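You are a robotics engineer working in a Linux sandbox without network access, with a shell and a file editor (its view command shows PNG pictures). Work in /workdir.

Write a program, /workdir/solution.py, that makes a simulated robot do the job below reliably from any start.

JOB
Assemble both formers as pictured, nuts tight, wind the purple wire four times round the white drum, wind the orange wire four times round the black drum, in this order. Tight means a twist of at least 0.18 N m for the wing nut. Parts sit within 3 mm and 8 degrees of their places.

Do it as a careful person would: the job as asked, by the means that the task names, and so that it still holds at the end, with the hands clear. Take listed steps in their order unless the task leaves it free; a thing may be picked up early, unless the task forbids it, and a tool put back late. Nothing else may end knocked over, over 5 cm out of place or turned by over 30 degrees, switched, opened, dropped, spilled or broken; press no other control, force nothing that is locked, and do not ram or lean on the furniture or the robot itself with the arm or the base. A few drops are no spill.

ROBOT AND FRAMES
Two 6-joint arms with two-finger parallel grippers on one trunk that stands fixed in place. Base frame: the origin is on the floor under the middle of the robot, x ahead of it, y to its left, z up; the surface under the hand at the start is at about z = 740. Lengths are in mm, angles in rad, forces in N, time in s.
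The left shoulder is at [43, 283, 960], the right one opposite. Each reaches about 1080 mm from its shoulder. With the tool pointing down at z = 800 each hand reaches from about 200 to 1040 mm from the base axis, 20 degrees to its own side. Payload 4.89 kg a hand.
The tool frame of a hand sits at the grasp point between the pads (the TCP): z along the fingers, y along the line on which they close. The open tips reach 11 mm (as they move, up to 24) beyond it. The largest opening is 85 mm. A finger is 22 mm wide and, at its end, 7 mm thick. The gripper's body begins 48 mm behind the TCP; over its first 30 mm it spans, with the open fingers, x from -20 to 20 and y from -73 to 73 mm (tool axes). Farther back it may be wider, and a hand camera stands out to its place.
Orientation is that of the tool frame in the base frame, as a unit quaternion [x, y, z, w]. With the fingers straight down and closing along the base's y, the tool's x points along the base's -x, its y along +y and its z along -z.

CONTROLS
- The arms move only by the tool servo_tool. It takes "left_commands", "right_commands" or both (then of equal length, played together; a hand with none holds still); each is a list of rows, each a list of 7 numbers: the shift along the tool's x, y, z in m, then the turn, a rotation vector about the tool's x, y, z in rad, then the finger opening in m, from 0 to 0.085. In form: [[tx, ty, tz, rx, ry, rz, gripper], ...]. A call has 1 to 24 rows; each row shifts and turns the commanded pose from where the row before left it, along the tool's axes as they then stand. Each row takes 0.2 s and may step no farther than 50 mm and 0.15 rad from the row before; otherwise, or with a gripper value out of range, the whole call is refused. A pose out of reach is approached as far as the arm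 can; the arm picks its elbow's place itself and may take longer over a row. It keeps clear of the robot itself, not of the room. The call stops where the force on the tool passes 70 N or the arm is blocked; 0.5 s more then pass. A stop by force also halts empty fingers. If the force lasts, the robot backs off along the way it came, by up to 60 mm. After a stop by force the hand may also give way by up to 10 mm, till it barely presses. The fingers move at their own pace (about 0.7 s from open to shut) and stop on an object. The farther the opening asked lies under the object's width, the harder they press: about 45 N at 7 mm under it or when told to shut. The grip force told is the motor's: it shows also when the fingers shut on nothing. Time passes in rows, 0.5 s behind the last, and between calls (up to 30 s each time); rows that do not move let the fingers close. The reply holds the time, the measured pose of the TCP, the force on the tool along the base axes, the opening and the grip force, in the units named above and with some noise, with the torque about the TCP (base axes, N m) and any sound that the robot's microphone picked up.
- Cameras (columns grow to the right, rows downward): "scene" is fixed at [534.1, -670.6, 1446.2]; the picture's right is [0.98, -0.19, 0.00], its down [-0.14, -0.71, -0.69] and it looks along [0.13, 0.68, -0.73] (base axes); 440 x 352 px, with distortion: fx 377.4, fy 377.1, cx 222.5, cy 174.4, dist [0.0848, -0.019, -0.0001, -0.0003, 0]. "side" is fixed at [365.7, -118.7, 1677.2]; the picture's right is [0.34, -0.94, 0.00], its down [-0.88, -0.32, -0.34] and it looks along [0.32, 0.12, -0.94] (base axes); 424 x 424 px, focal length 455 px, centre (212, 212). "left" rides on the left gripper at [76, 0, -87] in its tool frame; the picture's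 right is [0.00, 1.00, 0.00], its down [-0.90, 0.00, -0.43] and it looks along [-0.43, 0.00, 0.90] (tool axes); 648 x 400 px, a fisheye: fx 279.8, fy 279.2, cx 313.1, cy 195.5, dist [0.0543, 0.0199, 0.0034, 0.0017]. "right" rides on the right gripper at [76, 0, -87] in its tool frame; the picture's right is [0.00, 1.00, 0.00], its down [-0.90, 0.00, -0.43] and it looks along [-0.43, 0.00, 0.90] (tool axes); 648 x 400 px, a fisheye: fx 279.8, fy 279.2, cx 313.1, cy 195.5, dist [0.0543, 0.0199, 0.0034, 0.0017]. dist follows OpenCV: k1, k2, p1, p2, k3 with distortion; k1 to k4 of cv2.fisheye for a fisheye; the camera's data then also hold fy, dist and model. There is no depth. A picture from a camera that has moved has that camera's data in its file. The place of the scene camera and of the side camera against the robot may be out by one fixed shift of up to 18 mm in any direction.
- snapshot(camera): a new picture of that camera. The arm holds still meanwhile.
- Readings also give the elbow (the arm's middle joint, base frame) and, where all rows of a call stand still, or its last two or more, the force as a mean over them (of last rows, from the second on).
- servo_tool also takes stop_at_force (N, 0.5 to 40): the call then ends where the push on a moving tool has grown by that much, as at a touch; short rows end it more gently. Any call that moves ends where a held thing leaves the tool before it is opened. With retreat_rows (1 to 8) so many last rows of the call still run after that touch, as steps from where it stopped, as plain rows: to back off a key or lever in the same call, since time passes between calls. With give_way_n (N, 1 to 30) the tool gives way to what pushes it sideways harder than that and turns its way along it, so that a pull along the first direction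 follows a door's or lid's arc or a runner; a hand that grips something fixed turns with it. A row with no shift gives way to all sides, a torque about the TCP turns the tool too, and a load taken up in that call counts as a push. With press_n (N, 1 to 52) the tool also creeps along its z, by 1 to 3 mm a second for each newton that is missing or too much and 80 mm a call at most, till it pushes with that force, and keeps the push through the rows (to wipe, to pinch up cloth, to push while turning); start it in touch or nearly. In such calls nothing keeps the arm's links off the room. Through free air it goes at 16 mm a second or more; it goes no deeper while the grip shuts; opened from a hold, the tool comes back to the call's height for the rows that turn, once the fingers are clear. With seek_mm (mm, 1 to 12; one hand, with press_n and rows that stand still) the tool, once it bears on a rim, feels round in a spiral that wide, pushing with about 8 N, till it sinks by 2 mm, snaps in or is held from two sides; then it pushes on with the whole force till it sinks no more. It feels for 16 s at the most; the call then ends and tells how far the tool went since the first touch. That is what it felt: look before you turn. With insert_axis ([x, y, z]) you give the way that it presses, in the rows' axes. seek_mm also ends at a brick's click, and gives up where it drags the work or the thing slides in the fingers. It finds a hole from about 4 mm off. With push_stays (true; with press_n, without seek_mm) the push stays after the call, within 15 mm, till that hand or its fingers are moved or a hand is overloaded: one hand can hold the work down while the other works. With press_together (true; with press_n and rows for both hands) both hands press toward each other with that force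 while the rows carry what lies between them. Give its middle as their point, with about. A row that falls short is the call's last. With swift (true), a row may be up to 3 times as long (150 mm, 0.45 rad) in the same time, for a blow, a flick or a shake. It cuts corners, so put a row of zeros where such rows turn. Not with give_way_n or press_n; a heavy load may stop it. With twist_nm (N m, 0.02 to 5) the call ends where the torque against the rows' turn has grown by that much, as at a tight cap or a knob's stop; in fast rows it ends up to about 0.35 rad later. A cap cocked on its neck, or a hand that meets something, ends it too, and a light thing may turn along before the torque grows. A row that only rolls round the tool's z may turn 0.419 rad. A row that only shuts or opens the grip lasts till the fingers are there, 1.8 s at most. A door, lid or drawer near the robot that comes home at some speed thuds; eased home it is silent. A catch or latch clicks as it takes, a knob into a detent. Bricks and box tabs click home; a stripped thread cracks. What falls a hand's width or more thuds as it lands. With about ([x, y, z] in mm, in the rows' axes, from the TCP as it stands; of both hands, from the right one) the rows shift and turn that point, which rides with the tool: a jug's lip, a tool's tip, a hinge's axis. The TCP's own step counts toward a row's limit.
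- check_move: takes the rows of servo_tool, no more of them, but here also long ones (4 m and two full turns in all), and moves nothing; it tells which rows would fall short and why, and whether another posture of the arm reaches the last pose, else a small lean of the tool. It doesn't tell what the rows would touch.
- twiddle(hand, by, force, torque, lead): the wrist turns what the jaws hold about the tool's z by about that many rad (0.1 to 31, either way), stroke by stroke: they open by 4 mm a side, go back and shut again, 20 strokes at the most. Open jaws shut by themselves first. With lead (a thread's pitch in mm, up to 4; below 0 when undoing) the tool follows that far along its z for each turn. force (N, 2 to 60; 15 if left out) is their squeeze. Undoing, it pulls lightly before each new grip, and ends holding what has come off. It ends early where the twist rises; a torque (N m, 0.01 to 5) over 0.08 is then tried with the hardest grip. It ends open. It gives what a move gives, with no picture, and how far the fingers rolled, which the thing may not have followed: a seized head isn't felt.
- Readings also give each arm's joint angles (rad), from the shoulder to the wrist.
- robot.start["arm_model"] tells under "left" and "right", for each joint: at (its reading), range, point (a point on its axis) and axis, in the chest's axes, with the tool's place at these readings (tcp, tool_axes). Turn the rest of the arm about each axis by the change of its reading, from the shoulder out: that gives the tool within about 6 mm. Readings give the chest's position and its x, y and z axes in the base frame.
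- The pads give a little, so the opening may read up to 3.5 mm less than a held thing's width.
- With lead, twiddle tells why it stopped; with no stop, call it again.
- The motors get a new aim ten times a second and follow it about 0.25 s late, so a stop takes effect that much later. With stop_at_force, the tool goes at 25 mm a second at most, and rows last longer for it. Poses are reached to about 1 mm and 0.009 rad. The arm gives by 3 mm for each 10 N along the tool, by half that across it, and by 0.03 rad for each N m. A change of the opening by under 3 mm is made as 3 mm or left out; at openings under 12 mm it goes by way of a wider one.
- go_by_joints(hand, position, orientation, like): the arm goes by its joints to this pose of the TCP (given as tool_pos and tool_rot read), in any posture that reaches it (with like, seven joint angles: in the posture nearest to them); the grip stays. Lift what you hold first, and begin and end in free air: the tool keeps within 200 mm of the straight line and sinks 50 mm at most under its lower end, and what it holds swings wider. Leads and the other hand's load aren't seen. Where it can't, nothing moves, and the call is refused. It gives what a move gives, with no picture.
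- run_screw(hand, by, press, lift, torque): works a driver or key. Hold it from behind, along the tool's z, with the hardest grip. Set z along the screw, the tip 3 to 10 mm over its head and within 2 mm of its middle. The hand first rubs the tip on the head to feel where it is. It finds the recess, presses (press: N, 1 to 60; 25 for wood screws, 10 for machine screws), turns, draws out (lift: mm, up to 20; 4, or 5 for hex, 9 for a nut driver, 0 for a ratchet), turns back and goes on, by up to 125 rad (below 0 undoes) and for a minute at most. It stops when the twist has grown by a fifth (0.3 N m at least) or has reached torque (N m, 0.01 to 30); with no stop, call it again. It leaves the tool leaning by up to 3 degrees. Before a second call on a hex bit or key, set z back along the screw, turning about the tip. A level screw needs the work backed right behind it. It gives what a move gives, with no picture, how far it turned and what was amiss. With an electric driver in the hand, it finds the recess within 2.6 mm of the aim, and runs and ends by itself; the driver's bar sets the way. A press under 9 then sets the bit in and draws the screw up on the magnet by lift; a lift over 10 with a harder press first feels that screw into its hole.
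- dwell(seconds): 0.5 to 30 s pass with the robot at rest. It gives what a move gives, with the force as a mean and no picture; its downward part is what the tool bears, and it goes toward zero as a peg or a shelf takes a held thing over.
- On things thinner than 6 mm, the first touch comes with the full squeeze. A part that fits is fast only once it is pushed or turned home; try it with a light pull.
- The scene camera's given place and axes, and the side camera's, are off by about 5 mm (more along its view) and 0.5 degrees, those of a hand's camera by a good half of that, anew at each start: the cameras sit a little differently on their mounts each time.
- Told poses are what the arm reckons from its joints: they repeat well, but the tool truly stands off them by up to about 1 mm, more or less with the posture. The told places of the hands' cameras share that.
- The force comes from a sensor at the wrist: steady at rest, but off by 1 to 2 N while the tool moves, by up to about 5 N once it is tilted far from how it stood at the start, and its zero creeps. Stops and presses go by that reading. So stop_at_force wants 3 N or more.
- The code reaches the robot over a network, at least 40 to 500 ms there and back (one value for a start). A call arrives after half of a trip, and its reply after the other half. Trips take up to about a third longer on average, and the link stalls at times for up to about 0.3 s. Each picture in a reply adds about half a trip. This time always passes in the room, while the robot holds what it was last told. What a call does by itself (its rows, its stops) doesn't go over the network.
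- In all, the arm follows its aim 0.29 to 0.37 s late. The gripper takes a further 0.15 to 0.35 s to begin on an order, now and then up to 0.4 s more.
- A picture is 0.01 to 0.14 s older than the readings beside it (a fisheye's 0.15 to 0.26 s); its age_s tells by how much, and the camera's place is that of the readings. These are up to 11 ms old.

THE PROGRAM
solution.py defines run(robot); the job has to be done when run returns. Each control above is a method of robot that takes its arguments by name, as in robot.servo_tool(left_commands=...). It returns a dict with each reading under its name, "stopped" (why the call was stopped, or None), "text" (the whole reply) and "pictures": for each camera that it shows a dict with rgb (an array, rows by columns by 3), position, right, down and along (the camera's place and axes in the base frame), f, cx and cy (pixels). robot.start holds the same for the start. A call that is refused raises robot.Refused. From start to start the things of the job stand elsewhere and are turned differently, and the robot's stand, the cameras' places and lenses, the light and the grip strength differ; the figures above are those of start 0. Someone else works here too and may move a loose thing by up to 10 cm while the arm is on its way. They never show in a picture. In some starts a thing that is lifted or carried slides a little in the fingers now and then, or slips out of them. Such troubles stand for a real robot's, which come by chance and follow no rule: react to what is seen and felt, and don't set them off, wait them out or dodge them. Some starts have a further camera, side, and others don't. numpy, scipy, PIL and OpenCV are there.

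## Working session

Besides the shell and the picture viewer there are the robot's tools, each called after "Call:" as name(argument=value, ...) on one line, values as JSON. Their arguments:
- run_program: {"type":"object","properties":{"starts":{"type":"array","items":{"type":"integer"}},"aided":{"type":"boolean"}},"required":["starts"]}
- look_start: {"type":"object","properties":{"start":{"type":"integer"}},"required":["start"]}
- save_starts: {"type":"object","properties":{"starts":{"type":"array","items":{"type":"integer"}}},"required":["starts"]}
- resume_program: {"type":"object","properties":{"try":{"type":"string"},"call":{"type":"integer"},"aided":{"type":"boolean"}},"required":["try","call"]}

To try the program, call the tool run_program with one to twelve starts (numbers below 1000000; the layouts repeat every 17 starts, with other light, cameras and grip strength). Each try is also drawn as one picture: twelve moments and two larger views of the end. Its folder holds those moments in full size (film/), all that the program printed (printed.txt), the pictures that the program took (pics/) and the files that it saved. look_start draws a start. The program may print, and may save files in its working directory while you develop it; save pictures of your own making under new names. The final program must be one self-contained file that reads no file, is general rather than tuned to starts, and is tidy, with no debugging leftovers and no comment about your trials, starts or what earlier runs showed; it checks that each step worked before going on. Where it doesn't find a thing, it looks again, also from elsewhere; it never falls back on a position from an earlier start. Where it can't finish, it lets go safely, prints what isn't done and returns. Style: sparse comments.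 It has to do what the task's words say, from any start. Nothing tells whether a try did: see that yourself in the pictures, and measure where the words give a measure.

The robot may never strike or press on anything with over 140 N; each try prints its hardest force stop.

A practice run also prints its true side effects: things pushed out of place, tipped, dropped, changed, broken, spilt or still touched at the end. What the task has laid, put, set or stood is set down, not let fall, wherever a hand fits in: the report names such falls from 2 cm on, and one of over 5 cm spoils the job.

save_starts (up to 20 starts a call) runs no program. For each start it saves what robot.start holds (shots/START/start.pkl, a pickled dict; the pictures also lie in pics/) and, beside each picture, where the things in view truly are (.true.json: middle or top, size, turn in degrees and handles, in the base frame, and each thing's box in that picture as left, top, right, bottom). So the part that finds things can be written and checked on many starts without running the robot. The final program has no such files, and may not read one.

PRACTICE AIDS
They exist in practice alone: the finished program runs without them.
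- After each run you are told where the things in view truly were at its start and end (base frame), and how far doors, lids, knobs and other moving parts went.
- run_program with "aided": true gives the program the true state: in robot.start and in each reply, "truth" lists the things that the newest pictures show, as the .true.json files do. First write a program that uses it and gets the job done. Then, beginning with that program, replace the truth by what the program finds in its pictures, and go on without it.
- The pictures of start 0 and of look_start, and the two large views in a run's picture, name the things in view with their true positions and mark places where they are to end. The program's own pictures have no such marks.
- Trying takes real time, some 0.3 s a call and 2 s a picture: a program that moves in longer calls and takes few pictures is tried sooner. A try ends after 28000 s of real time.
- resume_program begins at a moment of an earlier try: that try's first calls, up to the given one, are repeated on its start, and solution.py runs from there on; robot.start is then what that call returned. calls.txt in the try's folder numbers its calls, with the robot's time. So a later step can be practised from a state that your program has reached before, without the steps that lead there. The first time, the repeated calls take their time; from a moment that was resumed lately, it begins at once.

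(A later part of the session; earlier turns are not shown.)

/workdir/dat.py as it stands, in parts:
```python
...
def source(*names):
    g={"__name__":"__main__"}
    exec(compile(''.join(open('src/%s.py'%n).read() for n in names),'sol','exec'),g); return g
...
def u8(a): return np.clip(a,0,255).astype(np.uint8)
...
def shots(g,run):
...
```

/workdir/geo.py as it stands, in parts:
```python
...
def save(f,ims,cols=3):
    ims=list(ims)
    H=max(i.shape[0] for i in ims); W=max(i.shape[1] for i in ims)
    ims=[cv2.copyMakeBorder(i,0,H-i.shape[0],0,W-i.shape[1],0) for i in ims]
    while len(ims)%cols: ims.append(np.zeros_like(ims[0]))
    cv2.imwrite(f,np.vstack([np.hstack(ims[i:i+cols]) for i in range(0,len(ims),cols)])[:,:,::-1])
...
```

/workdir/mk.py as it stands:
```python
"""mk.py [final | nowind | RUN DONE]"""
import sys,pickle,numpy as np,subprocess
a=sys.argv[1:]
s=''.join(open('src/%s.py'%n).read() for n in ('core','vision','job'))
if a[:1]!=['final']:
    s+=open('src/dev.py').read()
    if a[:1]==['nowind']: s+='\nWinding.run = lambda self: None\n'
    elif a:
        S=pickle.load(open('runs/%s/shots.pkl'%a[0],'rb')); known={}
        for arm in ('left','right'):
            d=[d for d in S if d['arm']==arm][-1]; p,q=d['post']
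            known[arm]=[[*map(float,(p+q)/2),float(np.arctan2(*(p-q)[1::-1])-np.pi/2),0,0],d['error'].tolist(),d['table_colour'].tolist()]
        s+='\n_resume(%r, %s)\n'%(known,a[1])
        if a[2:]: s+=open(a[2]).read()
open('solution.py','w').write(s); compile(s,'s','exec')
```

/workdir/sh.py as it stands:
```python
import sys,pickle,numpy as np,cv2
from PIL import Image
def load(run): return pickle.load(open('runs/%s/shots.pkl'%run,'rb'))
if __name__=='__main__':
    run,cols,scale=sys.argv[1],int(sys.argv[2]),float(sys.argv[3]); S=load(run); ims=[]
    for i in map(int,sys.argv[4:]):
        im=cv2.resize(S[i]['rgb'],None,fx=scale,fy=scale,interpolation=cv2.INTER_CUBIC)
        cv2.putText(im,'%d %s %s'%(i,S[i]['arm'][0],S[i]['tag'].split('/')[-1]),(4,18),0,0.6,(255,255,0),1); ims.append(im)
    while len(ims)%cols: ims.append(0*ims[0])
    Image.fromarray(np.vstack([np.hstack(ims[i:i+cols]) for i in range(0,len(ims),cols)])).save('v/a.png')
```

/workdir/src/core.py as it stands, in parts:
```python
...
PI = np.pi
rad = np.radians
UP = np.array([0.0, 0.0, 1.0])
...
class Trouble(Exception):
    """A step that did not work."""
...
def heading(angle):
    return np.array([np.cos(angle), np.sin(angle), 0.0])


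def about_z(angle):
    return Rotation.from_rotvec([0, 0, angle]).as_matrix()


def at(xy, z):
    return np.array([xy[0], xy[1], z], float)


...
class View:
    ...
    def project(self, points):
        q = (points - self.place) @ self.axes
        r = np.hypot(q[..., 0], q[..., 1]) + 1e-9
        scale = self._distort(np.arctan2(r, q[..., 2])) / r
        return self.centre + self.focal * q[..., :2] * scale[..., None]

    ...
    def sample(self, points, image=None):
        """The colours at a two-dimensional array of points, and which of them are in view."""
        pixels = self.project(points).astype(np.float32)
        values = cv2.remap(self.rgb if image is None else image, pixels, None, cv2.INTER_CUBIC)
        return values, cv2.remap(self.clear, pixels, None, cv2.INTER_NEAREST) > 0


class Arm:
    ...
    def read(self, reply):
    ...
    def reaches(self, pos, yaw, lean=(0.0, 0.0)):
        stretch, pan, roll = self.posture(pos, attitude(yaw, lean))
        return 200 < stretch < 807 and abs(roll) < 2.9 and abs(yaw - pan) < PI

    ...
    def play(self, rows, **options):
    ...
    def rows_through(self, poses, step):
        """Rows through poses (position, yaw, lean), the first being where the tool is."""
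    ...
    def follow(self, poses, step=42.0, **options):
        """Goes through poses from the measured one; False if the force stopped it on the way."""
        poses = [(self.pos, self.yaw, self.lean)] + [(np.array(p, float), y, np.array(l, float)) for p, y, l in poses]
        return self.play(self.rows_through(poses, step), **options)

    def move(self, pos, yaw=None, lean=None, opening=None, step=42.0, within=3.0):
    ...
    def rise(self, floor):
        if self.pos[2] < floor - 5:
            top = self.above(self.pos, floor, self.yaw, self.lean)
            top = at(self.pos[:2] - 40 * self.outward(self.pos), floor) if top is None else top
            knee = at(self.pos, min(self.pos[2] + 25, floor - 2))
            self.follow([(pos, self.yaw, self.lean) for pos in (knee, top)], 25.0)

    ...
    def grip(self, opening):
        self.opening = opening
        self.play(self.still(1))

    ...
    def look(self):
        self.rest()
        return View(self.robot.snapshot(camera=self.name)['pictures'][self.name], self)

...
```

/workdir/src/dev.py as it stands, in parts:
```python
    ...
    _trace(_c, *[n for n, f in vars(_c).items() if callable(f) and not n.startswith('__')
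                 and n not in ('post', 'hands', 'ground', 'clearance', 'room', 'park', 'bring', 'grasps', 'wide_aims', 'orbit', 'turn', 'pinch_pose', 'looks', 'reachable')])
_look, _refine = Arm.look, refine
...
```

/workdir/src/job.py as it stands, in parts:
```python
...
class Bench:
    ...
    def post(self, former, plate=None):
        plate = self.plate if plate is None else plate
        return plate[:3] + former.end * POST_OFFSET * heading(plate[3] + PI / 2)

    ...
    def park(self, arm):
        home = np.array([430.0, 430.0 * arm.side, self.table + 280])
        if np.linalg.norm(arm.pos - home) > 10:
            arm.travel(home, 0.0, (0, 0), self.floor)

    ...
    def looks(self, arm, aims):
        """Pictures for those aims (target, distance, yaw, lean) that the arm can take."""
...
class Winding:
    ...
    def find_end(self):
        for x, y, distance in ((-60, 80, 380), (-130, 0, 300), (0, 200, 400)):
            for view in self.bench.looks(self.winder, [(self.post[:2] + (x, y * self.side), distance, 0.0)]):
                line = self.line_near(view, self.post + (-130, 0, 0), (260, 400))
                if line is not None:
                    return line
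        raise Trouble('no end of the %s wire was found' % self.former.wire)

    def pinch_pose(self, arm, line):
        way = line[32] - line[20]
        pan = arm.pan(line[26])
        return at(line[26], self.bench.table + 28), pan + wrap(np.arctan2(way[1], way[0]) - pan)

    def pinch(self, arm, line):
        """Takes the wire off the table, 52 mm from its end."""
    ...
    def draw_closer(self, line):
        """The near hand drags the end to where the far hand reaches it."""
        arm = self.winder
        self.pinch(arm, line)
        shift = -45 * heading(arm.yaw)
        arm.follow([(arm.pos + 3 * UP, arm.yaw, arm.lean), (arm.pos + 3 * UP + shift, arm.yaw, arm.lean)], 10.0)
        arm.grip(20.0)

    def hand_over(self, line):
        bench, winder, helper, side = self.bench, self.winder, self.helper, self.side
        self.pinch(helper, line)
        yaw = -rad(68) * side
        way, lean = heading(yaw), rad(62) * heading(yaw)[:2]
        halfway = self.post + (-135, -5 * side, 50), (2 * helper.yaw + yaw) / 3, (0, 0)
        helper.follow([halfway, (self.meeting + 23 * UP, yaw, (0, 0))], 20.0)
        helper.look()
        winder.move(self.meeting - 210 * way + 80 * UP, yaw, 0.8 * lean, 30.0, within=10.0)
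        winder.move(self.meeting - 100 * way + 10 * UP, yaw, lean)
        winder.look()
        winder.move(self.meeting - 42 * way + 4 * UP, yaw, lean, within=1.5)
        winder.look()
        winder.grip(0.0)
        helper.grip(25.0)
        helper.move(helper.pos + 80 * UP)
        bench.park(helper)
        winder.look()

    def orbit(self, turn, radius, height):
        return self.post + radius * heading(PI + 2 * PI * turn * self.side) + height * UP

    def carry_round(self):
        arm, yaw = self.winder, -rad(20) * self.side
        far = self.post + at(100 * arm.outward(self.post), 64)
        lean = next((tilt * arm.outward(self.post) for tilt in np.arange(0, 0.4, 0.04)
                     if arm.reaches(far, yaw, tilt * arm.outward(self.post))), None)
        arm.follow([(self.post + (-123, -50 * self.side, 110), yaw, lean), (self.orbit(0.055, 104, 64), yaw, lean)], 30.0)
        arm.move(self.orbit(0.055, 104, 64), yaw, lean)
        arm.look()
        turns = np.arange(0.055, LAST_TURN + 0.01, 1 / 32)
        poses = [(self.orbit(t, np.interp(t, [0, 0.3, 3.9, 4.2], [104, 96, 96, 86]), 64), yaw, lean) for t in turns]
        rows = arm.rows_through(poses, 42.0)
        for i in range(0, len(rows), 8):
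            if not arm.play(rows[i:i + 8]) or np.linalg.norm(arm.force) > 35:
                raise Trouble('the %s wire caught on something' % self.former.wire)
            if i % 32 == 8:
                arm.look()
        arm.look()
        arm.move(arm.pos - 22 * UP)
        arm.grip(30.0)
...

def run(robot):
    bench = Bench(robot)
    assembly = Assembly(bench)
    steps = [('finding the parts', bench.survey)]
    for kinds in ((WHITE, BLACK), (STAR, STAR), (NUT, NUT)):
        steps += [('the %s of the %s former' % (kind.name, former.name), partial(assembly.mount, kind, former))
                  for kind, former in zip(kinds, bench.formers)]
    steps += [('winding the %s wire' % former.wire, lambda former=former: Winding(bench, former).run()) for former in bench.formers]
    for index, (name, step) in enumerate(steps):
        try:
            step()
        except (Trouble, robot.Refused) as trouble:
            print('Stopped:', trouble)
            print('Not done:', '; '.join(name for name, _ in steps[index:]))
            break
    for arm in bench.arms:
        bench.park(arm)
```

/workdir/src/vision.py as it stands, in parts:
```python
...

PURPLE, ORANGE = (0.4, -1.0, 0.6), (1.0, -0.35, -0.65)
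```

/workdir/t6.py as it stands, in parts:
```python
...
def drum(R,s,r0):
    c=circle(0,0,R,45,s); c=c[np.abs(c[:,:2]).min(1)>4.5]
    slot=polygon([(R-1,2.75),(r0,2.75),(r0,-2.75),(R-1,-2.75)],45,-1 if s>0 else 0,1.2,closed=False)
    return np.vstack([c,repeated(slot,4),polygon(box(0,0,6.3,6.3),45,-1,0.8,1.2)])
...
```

```bash
cd /workdir && python - <<'EOF'
s=open('src/job.py').read()
a=s.index("    def hand_over(self, line):"); b=s.index("def run(robot):")
s=s[:a]+'''    def hand_over(self, line):
        bench, winder, helper, side = self.bench, self.winder, self.helper, self.side
        self.pinch(helper, line)
        yaw = -rad(68) * side
        way, lean = heading(yaw), rad(62) * heading(yaw)[:2]
        halfway = self.post + (-135, -5 * side, 50), (2 * helper.yaw + yaw) / 3, (0, 0)
        helper.follow([halfway, (self.meeting + 23 * UP, yaw, (0, 0))], 20.0)
        helper.move(self.meeting + 23 * UP, yaw, (0, 0), within=1.5)
        if not shows_wire(helper.look(), self.former.colour, self.meeting - 16 * way, self.meeting - 38 * way):
            raise Trouble('the end of the %s wire does not stick out of the fingers' % self.former.wire)
        winder.move(self.meeting - 210 * way + 80 * UP, yaw, 0.8 * lean, 30.0, within=10.0)
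        winder.move(self.meeting - 100 * way + 10 * UP, yaw, lean)
        winder.move(self.meeting - 42 * way + 4 * UP, yaw, lean, within=1.5)
        winder.grip(0.0)
        helper.grip(25.0)
        helper.move(helper.pos + 80 * UP)
        bench.park(helper)

    def orbit(self, turn):
        radius = np.interp(turn, [0, 0.3, LAST_TURN - 0.4, LAST_TURN], [104, 92, 92, 76])
        return self.post + radius * heading(PI + 2 * PI * turn * self.side) + 64 * UP

    def advance(self, by, rows):
        """Carries the end on by a part of a turn, or back; False if the wire pulls too hard."""
        arm, turns = self.winder, self.turn + np.linspace(0, by, rows + 1)
        if not arm.play(arm.rows_through([(self.orbit(turn), *self.bearing) for turn in turns], 42.0)):
            raise Trouble('the %s hand was stopped: %s' % (arm.name, arm.stopped))
        self.turn += by
        return np.linalg.norm(arm.force) < 18

    def wind_to(self, goal):
        """The turns on the drum slide as the wire is drawn in. Where they bind, easing off frees them."""
        while self.turn < goal - 1e-6:
            by, rows = (0.5, 16) if self.turn < 1.5 else (1 / 16, 8 if self.snags else 4)
            if not self.advance(min(by, goal - self.turn), rows):
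                self.snags += 1
                if self.snags > 12:
                    raise Trouble('the %s wire does not slide round the drum' % self.former.wire)
                self.advance(-(1 + self.snags % 3) / 16, 6)

    def check_lead(self):
        """Checks that the wire runs straight from the finger tips to the drum."""
        arm, radius = self.winder, self.former.drum.width / 2 + 1
        view = arm.look()
        tips = arm.pos + 27 * arm.rot[:, 2]
        spoke = at(tips - self.post, 0)
        tangent = about_z(-self.side * np.arccos(radius / np.linalg.norm(spoke))) @ spoke * radius / np.linalg.norm(spoke)
        way = tangent - spoke
        if not shows_wire(view, self.former.colour, tips + 0.15 * way, tips + 0.5 * way):
            print('the %s wire is not in the fingers' % self.former.wire)

    def carry_round(self):
        arm, yaw = self.winder, -rad(20) * self.side
        outward = arm.outward(self.post)
        leans = (tilt * outward for tilt in np.arange(0, 0.4, 0.04))
        self.bearing = yaw, next(lean for lean in leans if arm.reaches(self.post + at(96 * outward, 64), yaw, lean))
        self.turn, self.snags = 0.06, 0
        arm.follow([(self.post + (-123, -50 * self.side, 110), *self.bearing), (self.orbit(self.turn), *self.bearing)], 30.0)
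        arm.move(self.orbit(self.turn), *self.bearing)
        for goal in (0.6, 1.6, 2.6, 3.6, LAST_TURN):
            self.wind_to(goal)
            self.check_lead()
        arm.move(arm.pos - 18 * UP)
        arm.grip(24.0)
        arm.rise(self.bench.floor)

    def run(self):
        for _ in range(4):
            line = self.find_end()
            if self.helper.reaches(*self.pinch_pose(self.helper, line)) and self.helper.reaches(
                    at(line[26], self.bench.table + 110), self.pinch_pose(self.helper, line)[1]):
                break
            self.draw_closer(line)
        self.hand_over(line)
        self.carry_round()
        pan = self.winder.pan(self.post)
        self.bench.looks(self.winder, [(self.post[:2], 260, pan + a, t * heading(pan + a)[:2]) for a, t in ((0, 0), (-1.0, 0.5), (0.8, 0.5))])


LAST_TURN = 4.36


'''+s[b:]
open('src/job.py','w').write(s)
s=open('src/vision.py').read()
s=s.replace('''

PURPLE, ORANGE =''','''

def shows_wire(view, colour, start, end):
    """Whether a thin line of that colour runs near the straight line between two points."""
    tint = cv2.GaussianBlur(np.log(view.tone + 10) @ np.array(colour, np.float32), (0, 0), 0.8)
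    ridges = cv2.morphologyEx(tint, cv2.MORPH_TOPHAT, np.ones((15, 15))) * view.clear
    values, seen = view.sample(np.linspace(start, end, 20)[None], cv2.dilate(ridges, np.ones((25, 25))))
    return (values[seen] > 0.2).sum() > max(0.7 * seen.sum(), 4)


PURPLE, ORANGE =''')
open('src/vision.py','w').write(s)
s=open('src/dev.py').read()
s=s.replace("'pinch_pose', 'looks',","'pinch_pose', 'looks', 'advance',")
open('src/dev.py','w').write(s)
EOF
python mk.py 026_start19 6; tail -8 runs/026_start19/calls.txt | cut -c1-150
```

```text
402 754.6 s servo_tool
403 756.1 s servo_tool
404 757.7 s servo_tool
405 759.0 s servo_tool
406 760.4 s servo_tool
407 761.4 s dwell
408 761.4 s snapshot
409 764.8 s servo_tool
```

Call:
resume_program(try="026_start19", call=409, aided=true)

```text
start 19: the program ran to its end; ended at 1078 s after 197 calls; force stops 0; side effects: none; picture: runs/033_start19/film.png
truly, at the start (base frame, mm): white drum middle [690.0, 75.0, 762.0], turned 57.0 degrees; keeper star middle [903.0, 125.0, 744.0], turned 157.0 degrees; black drum middle [952.0, 337.0, 762.0], turned 32.0 degrees; keeper star middle [959.0, -231.0, 744.0], turned 80.0 degrees; wing nut middle [722.0, -61.0, 750.0], turned 60.0 degrees; wing nut middle [651.0, -62.0, 750.0], turned 25.0 degrees; purple wire middle [759.0, 335.0, 741.0]; orange wire middle [762.0, -283.0, 741.0]
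truly, at the end (base frame, mm): white drum middle [803.0, 135.0, 776.0], turned 90.0 degrees; keeper star middle [803.0, 135.0, 803.0], turned 180.0 degrees; black drum middle [803.0, -85.0, 776.0], turned 0.0 degrees; keeper star middle [803.0, -86.0, 803.0], turned 90.0 degrees; wing nut middle [803.0, 135.0, 818.0], turned -137.0 degrees; wing nut middle [803.0, -85.0, 818.0], turned 78.0 degrees; purple wire middle [821.0, 195.0, 758.0]; orange wire middle [820.0, -152.0, 757.0]
the orange wire is not in the fingers
ended at 1078 s
```

```bash
cd /workdir; cut -c1-150 runs/033_start19/log.txt | awk '/servo/ {n++; if ($0 ~ /servo(4|8|6) / ) {match($0,/F \[[^]]*\]/); s=substr($0,RSTART+3,RLENGTH-4); split(s,a," "); printf "%s:%.0f ", $4, sqrt(a[1]^2+a[2]^2+a[3]^2); next}} /dwell/ {next} {print}' | cut -c1-400; python sh.py 033_start19 3 0.8 2 3 4 5 6 7 8 9 10
```

```text
   0.0 > run()
   0.0   > find_end()
 767.6          #1 l servo10  -> [ 743.2  215.2 1025.1] gap 85.2 F [-0.1 -0.2 -1.8] tz 0.02  
 768.6        picture 0
 768.6     > line_near(view, [672.65 135.15 739.67], [260, 400])
 768.6     < line_near = arr(716, 3)[672.46 134.84 741.02]
 768.6   < find_end = arr(716, 3)[672.46 134.84 741.02]
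 768.6   > hand_over(arr(716, 3)[672.46 134.84 741.02])
 768.6     > pinch(right, arr(716, 3)[672.46 134.84 741.02])
 771.9          #4 l servo10  -> [ 429.3  427.7 1019.9] gap 85.2 F [ 0.8 -0.2 -0.9] tz 0.00  
 775.9          #5 r servo16  -> [662.2 184.7 889.5] gap 85.2 F [ 0.7 -0.4  0.7] tz 0.01  
 776.8          #6 r servo1  -> [663.3 184.2 850.7] gap 85.2 F [ 1.3 -0.8  0.2] tz 0.03  
 777.8        picture 1
 777.8       > line_near(view, [672.46 134.84 741.02], [170, 170])
 777.8       < line_near = arr(88, 3)[672.2  136.51 741.02]
 779.8          #9 r servo2  -> [662.6 186.6 781.5] gap 14.0 F [ 1.2 -1.   0.4] tz 0.04  
 781.1          #10 r servo3 {'stop_at_force': 5.0} -> [662.4 186.4 770.2] gap 14.0 F [ 0.8 -1.1  0.1] tz 0.02  
 783.5          #11 r servo12 {'stop_at_force': 3.0} -> [662.4 186.8 765.1] gap 14.0 F [ 0.1 -1.   0.8] tz 0.03 stopped in row 9 (right hand): the for
 784.4          #12 r servo1  -> [662.4 186.8 765. ] gap 14.0 F [-0.5 -1.5  3. ] tz 0.03  
 785.8          #13 r servo1  -> [662.6 186.9 764.8] gap 0.4 F [ 0.7 -1.   4.4] tz 0.01  
 791.1          #14 r servo23  -> [649.6  74.2 846.6] gap 0.0 F [ 1.9 -0.9 -1. ] tz 0.01  
 792.1          #15 r servo1  -> [649.7  75.5 847.6] gap 0.0 F [ 1.2 -0.8 -0.5] tz 0.02  
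 793.1        picture 2
 796.1          #18 l servo11  -> [569.7 269.8 904.2] gap 30.0 F [ 2.1  0.8 -2.9] tz -0.17  
servo4:4  798.8          #20 l servo2  -> [633.9 114.2 828.8] gap 30.0 F [ 1.8  0.9 -2.8] tz -0.20  
 800.4          #21 l servo1  -> [634.  114.3 828.8] gap 0.0 F [ 1.5  0.8 -3.3] tz -0.19  
 801.9          #22 r servo1  -> [649.6  75.4 847.8] gap 25.2 F [ 1.7 -0.8  0.2] tz 0.03  
 803.2          #23 r servo2  -> [649.6  75.3 927.5] gap 25.2 F [ 0.5 -1.1 -0.2] tz 0.02  
 806.7          #24 r servo14  -> [ 426.6 -428.1 1020.1] gap 25.2 F [ 0.7 -1.1 -0.2] tz 0.03  
 807.6          #25 r servo1  -> [ 430.9 -430.3 1020. ] gap 25.2 F [ 1.4 -0.9 -1. ] tz 0.02  
 807.6   > carry_round()
 811.0          #26 l servo13  -> [708.2  97.6 804. ] gap 0.0 F [ 0.4 -0.6 -0.8] tz 0.04  
 811.9          #27 l servo1  -> [707.9  97.5 804. ] gap 0.0 F [ 0.3 -0.6 -0.8] tz 0.04  
 811.9     > wind_to(0.60)
 815.9          #28 l servo16  -> [887.9 169.2 802.9] gap 0.0 F [ 1.  0. -1.] tz 0.02  
 819.8          #29 l servo16  -> [876.9 188.9 803.7] gap 0.0 F [ 1.2 -0.2 -0.7] tz 0.02  
 819.8     > check_lead()
 820.9        picture 3
 820.9     > wind_to(1.60)
 824.9          #32 l servo16  -> [728.1  80.9 803.7] gap 0.0 F [ 1.1  0.3 -1. ] tz 0.05  
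 828.9          #33 l servo16  -> [876.3 188.  803.1] gap 0.0 F [-1.3 -4.2 -1.4] tz 0.04  
 828.9     > check_lead()
 829.9        picture 4
 829.9     > wind_to(2.60)
servo4:1 servo4:2 servo4:3 servo4:5 servo4:6 servo4:5 servo4:5 servo4:5 servo4:6 servo4:6 servo4:6 servo4:7 servo4:6 servo4:7 servo4:9 servo4:10  854.6     > check_lead()
 855.6        picture 5
 855.6     > wind_to(3.60)
servo4:8 servo4:9 servo4:9 servo4:8 servo4:8 servo4:7 servo4:7 servo4:7 servo4:7 servo4:6 servo4:7 servo4:6 servo4:6 servo4:7 servo4:9 servo4:8  880.3     > check_lead()
 881.4        picture 6
 881.4     > wind_to(4.36)
servo4:9 servo4:8 servo4:9 servo4:8 servo4:9 servo4:9 servo4:11 servo4:10 servo4:10 servo4:7 servo4:9 servo4:8 servo4:3  901.5     > check_lead()
 902.5        picture 7
 903.6          #87 l servo1  -> [850.   77.5 785.7] gap 0.0 F [-4.   2.1  1.4] tz 0.07  
 906.2          #88 l servo1  -> [849.5  77.5 785.7] gap 24.0 F [-0.5 -0.4  0.2] tz 0.06  
 907.9          #89 l servo5  -> [851.3  78.  890.3] gap 24.0 F [ 0.6  0.  -1.2] tz 0.03  
 909.8          #90 l servo2  -> [825.6 130.3 906.7] gap 85.2 F [ 0.3 -0.6 -0.6] tz 0.02  
 910.8        picture 8
 913.4          #93 l servo9  -> [781.2 189.7 899.8] gap 85.2 F [ 2.4 -0.3 -2.1] tz -0.10  
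 914.5        picture 9
 918.3          #96 l servo15  -> [753.5 101.7 898.8] gap 85.2 F [ 0.7 -1.3 -1.9] tz 0.13  
 919.4        picture 10
 919.4 > run()
 919.4   > find_end()
 922.6          #99 l servo12  -> [ 431.   430.5 1020.1] gap 85.2 F [ 1.1 -0.7 -1.2] tz 0.02  
 925.4          #100 r servo10  -> [ 742.6 -163.8 1025. ] gap 85.2 F [ 0.7 -1.1 -1. ] tz 0.04  
 926.4        picture 11
 926.4     > line_near(view, [673.02 -84.86 740.37], [260, 400])
 926.4     < line_near = arr(719, 3)[678.04 -86.67 741.02]
 926.4   < find_end = arr(719, 3)[678.04 -86.67 741.02]
 926.4   > hand_over(arr(719, 3)[678.04 -86.67 741.02])
 926.4     > pinch(left, arr(719, 3)[678.04 -86.67 741.02])
 929.8          #103 r servo10  -> [ 430.7 -430.8 1018.9] gap 85.2 F [ 2.4 -0.6 -0.3] tz 0.04  
 933.5          #104 l servo15  -> [ 662.7 -134.1  885. ] gap 85.2 F [ 0.4 -0.5 -0.8] tz 0.01  
 934.5          #105 l servo1  -> [ 664.2 -134.9  850.7] gap 85.2 F [ 0.6 -0.5 -1.4] tz 0.04  
 935.5        picture 12
 935.5       > line_near(view, [678.04 -86.67 741.02], [170, 170])
 935.5       < line_near = arr(90, 3)[678.41 -87.25 741.02]
 937.5          #108 l servo2  -> [ 662.8 -136.1  782.3] gap 14.0 F [ 0.7 -0.8 -1.2] tz 0.05  
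 938.8          #109 l servo3 {'stop_at_force': 5.0} -> [ 662.6 -136.2  769.7] gap 14.0 F [ 0.7 -0.4 -0.7] tz 0.03  
 941.0          #110 l servo11 {'stop_at_force': 3.0} -> [ 662.6 -136.2  764.4] gap 14.0 F [ 0.4 -0.5  0.2] tz 0.01 stopped in row 8 (left hand): the 
 942.0          #111 l servo1  -> [ 662.6 -136.2  764.4] gap 14.0 F [ 0.7 -0.4  2. ] tz 0.02  
 943.3          #112 l servo1  -> [ 662.5 -136.2  764.1] gap 0.4 F [0.8 0.2 3.8] tz 0.03  
 948.6          #113 l servo23  -> [650.4 -24.4 847.9] gap 0.0 F [ 0.7 -0.7 -0.4] tz 0.01  
 949.6          #114 l servo1  -> [650.  -25.3 848.1] gap 0.0 F [-0.1 -0.7 -1.7] tz 0.03  
 950.6        picture 13
 953.6          #117 r servo11  -> [ 570.7 -220.3  904.4] gap 29.6 F [-0.8 -0.5 -1.9] tz -0.02  
servo4:2  956.4          #119 r servo2  -> [634.8 -64.1 829.1] gap 29.6 F [-1.4  0.1 -2.2] tz -0.14  
 957.8          #120 r servo1  -> [634.8 -64.2 829.2] gap 0.0 F [-1.6  0.6 -2.2] tz -0.16  
 959.3          #121 l servo1  -> [649.8 -25.2 848.3] gap 24.8 F [ 0.3 -1.  -1.2] tz 0.01  
 960.4          #122 l servo2  -> [650.1 -25.6 928.4] gap 24.8 F [ 0.7 -0.2 -0.8] tz 0.04  
 963.8          #123 l servo13  -> [ 430.5  430.2 1019.4] gap 24.8 F [ 1.  -0.5 -0.3] tz 0.04  
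 963.8   > carry_round()
 967.1          #124 r servo13  -> [708.9 -47.8 804.8] gap 0.0 F [ 1.2 -0.7 -0.9] tz 0.04  
 968.0          #125 r servo1  -> [708.6 -47.6 804.5] gap 0.0 F [ 1.7 -0.8 -0.7] tz 0.02  
 968.0     > wind_to(0.60)
 972.0          #126 r servo16  -> [ 888.1 -118.   803.9] gap 0.0 F [ 1.4 -0.1 -0.2] tz 0.02  
 975.9          #127 r servo16  -> [ 877.7 -138.3  804.1] gap 0.0 F [ 2.1 -1.1 -0.6] tz 0.03  
 975.9     > check_lead()
 977.0        picture 14
 977.0     > wind_to(1.60)
 981.0          #130 r servo16  -> [728.1 -30.2 804.5] gap 0.0 F [ 1.6 -0.3 -0.4] tz 0.03  
 985.0          #131 r servo16  -> [ 877.2 -138.3  804.9] gap 0.0 F [ 0.3  0.4 -0.2] tz 0.02  
 985.0     > check_lead()
 986.0        picture 15
 986.0     > wind_to(2.60)
servo4:2 servo4:2 servo4:2 servo4:2 servo4:2 servo4:2 servo4:3 servo4:5 servo4:4 servo4:4 servo4:3 servo4:2 servo4:1 servo4:2 servo4:1 servo4:2 1010.7     > check_lead()
1011.7        picture 16
1011.7     > wind_to(3.60)
servo4:2 servo4:4 servo4:3 servo4:5 servo4:4 servo4:5 servo4:5 servo4:4 servo4:4 servo4:5 servo4:3 servo4:2 servo4:2 servo4:2 servo4:2 servo4:2 1036.4     > check_lead()
1037.5        picture 17
1037.5     > wind_to(4.36)
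servo4:3 servo4:4 servo4:4 servo4:4 servo4:4 servo4:4 servo4:4 servo4:6 servo4:5 servo4:5 servo4:4 servo4:3 servo4:2 1057.7     > check_lead()
1058.7        picture 18
1059.8          #185 r servo1  -> [850.9 -26.4 787. ] gap 0.0 F [-1.2 -0.6  0.5] tz 0.00  
1061.3          #186 r servo1  -> [851.  -26.4 786.1] gap 24.0 F [ 0.7  0.2 -0.4] tz 0.03  
1063.0          #187 r servo5  -> [850.9 -26.4 890.1] gap 24.0 F [ 1.2 -0.6 -1.1] tz 0.01  
1064.9          #188 r servo2  -> [826.8 -78.5 907.4] gap 85.2 F [ 0.9 -0.3 -0.4] tz 0.02  
1065.9        picture 19
1068.5          #191 r servo9  -> [759.3 -45.2 899.9] gap 85.2 F [ 0.8 -1.   0.7] tz 0.03  
1069.6        picture 20
1073.5          #194 r servo15  -> [ 773.6 -136.2  899.4] gap 85.2 F [-0.5  0.7 -1. ] tz -0.02  
1074.5        picture 21
1077.8          #197 r servo12  -> [ 430.4 -430.2 1018.5] gap 85.2 F [ 1.5  0.1 -0.9] tz 0.02  
```

View /workdir/v/a.png

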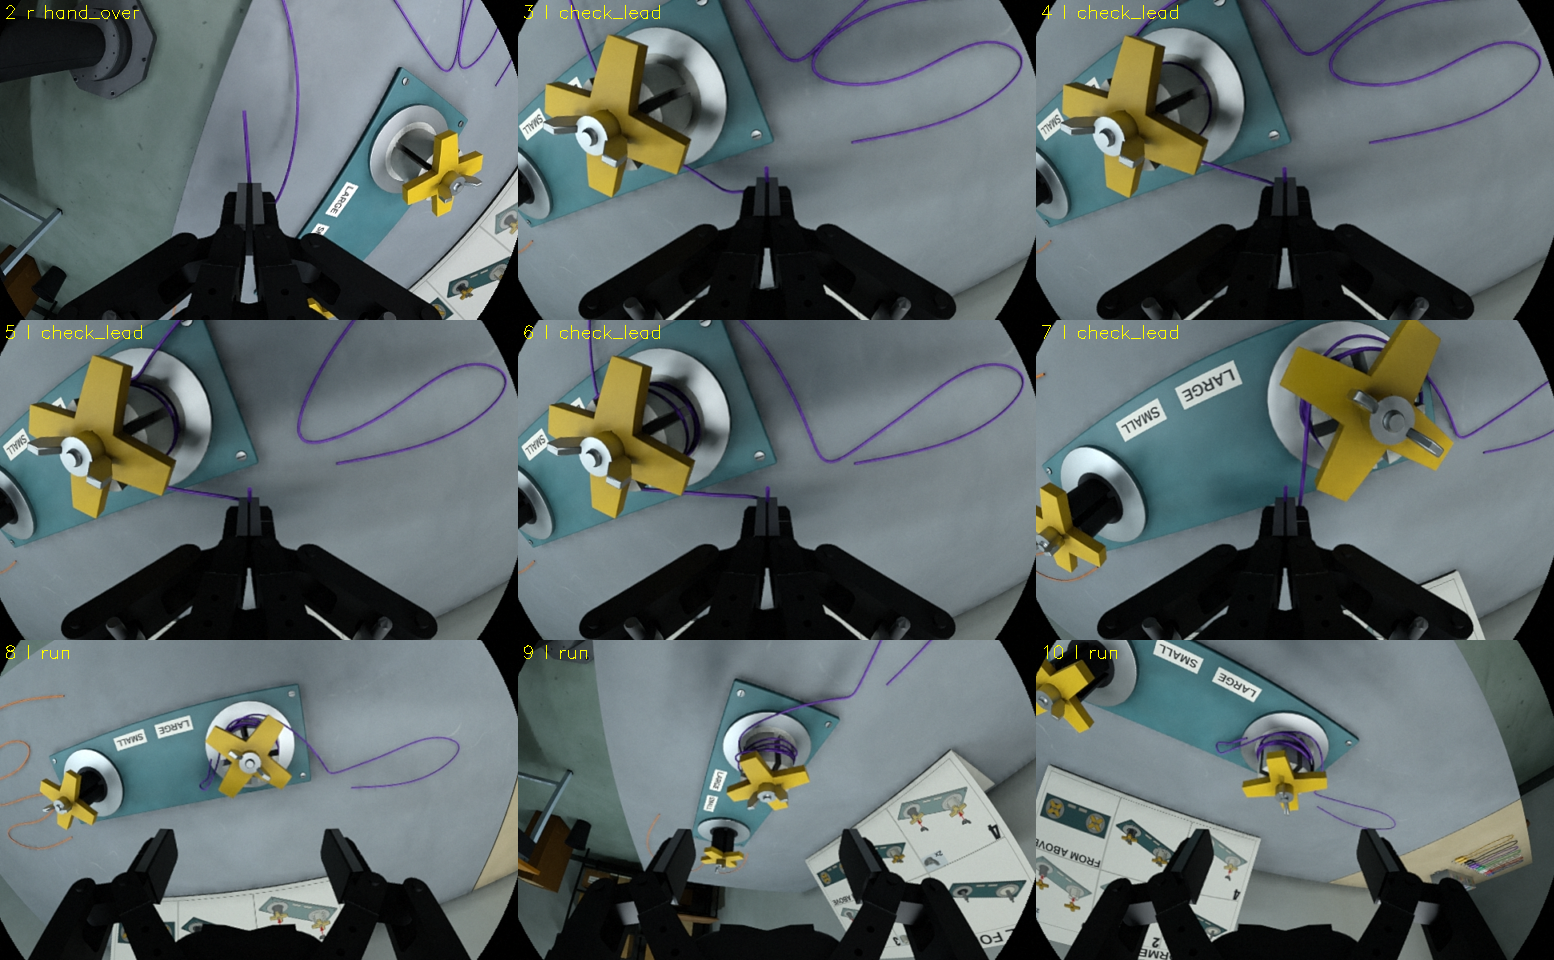

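```bash
cd /workdir && cat > z.py <<'EOF'
"""z.py RUN idx...: zoom on the nearest post"""
import sys
from dat import *
from PIL import Image
g=source('core','vision','job'); V=shots(g,sys.argv[1]); ims=[]
for i in map(int,sys.argv[2:]):
    v=V[i]; P=[v.project(np.array(p)+[0,0,35]) for p in v.post]
    c=min(P,key=lambda p:np.linalg.norm(p-v.centre+[0,60]))
    M=np.array([[1/3,0,c[0]-85],[0,1/3,c[1]-85]])
    im=cv2.warpAffine(u8(v.rgb*1.2),M,(510,510),flags=cv2.INTER_CUBIC|cv2.WARP_INVERSE_MAP)
    cv2.putText(im,str(i),(4,18),0,0.6,(255,255,0),1); ims.append(im)
while len(ims)%3: ims.append(0*ims[0])
Image.fromarray(np.vstack([np.hstack(ims[i:i+3]) for i in range(0,len(ims),3)])).save('v/b.png')
EOF
python z.py 033_start19 8 9 10 19 20 21;  python sh.py 033_start19 3 0.8 13 14 15 16 17 18
```

```text
(no output)
```

View /workdir/v/b.png

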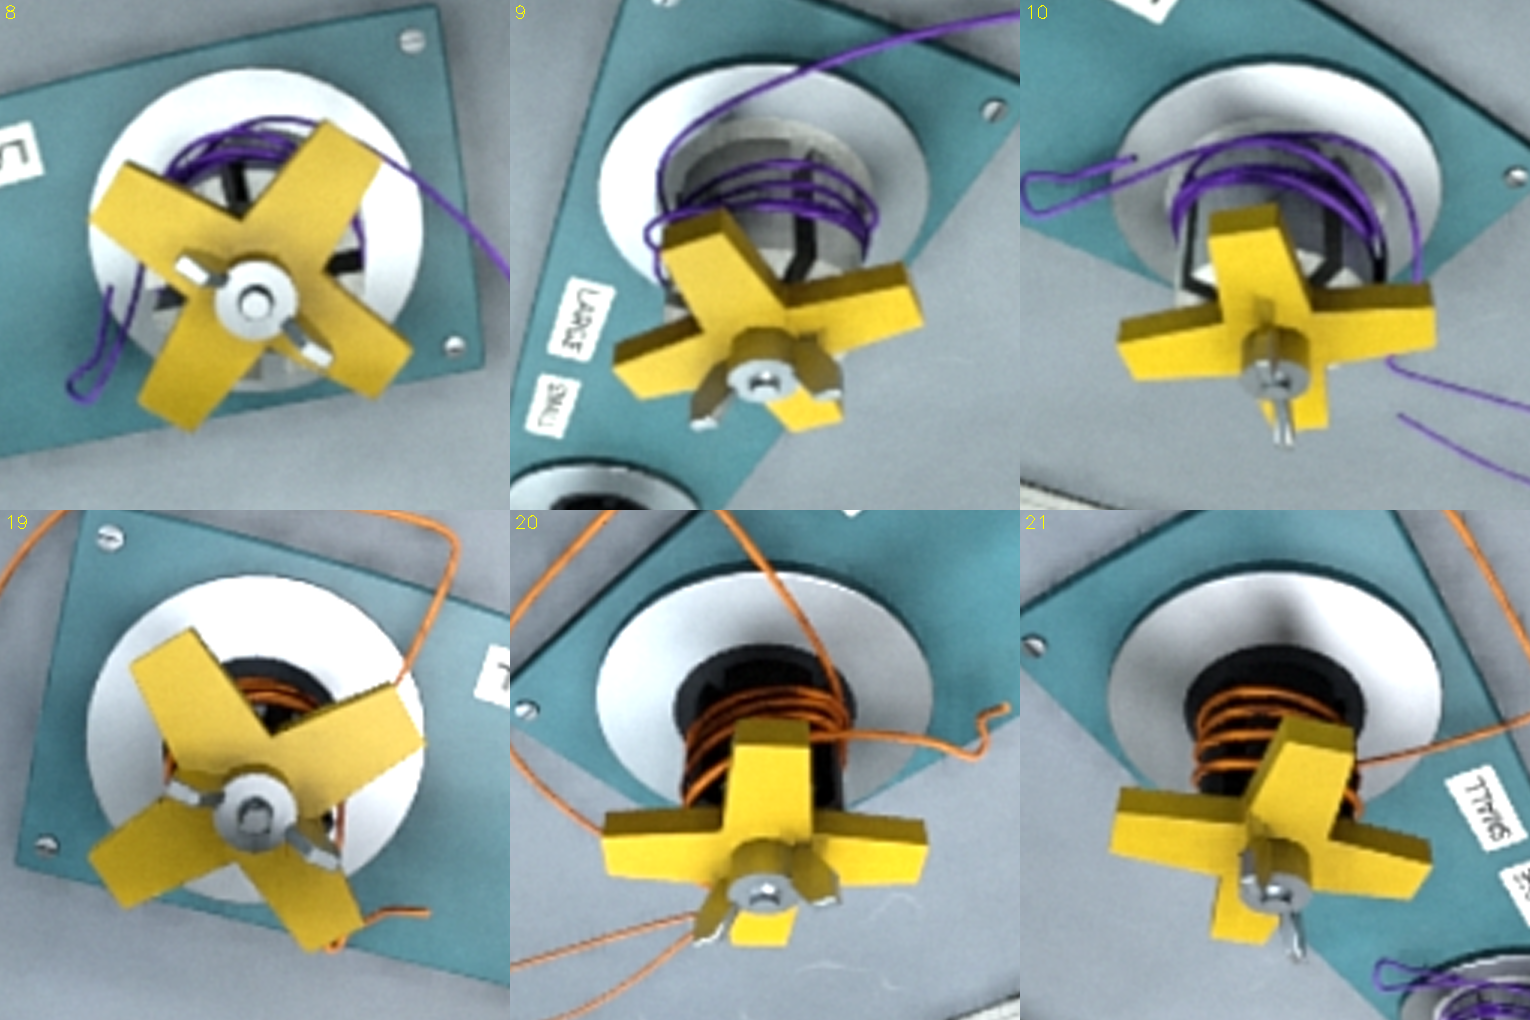

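View /workdir/v/a.png

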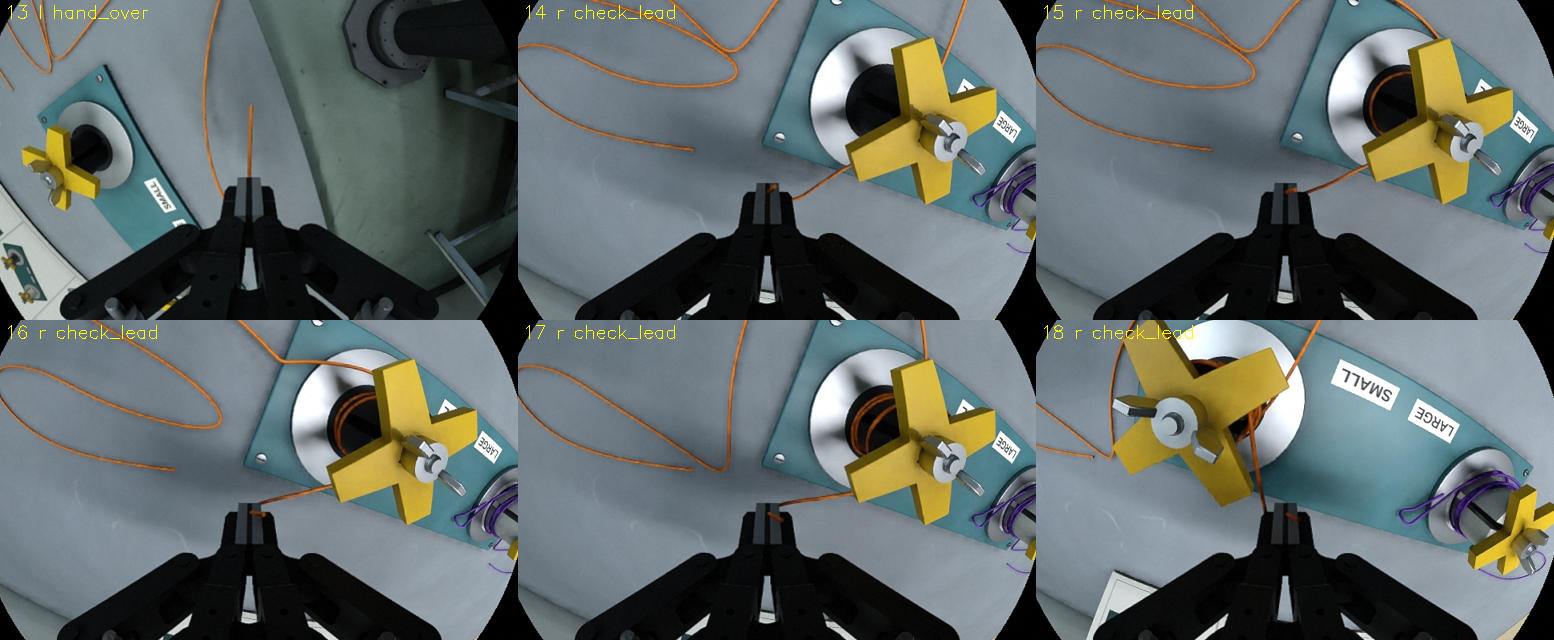

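```bash
cd /workdir && cat > zt.py <<'EOF'
"""zt.py RUN idx...: zoom on the tips"""
import sys
from dat import *
from PIL import Image
import sh
S=sh.load(sys.argv[1]); ims=[]
for i in map(int,sys.argv[2:]):
    M=np.array([[1/3.5,0,313-55],[0,1/3.5,230-55]])
    im=cv2.warpAffine(u8(255*(S[i]['rgb']/255.)**0.6),M,(385,385),flags=cv2.INTER_CUBIC|cv2.WARP_INVERSE_MAP)
    cv2.putText(im,str(i),(4,18),0,0.6,(255,255,0),1); ims.append(im)
while len(ims)%4: ims.append(0*ims[0])
Image.fromarray(np.vstack([np.hstack(ims[i:i+4]) for i in range(0,len(ims),4)])).save('v/b.png')
EOF
python zt.py 033_start19 3 4 6 7 14 15 16 18
```

```text
(no output)
```

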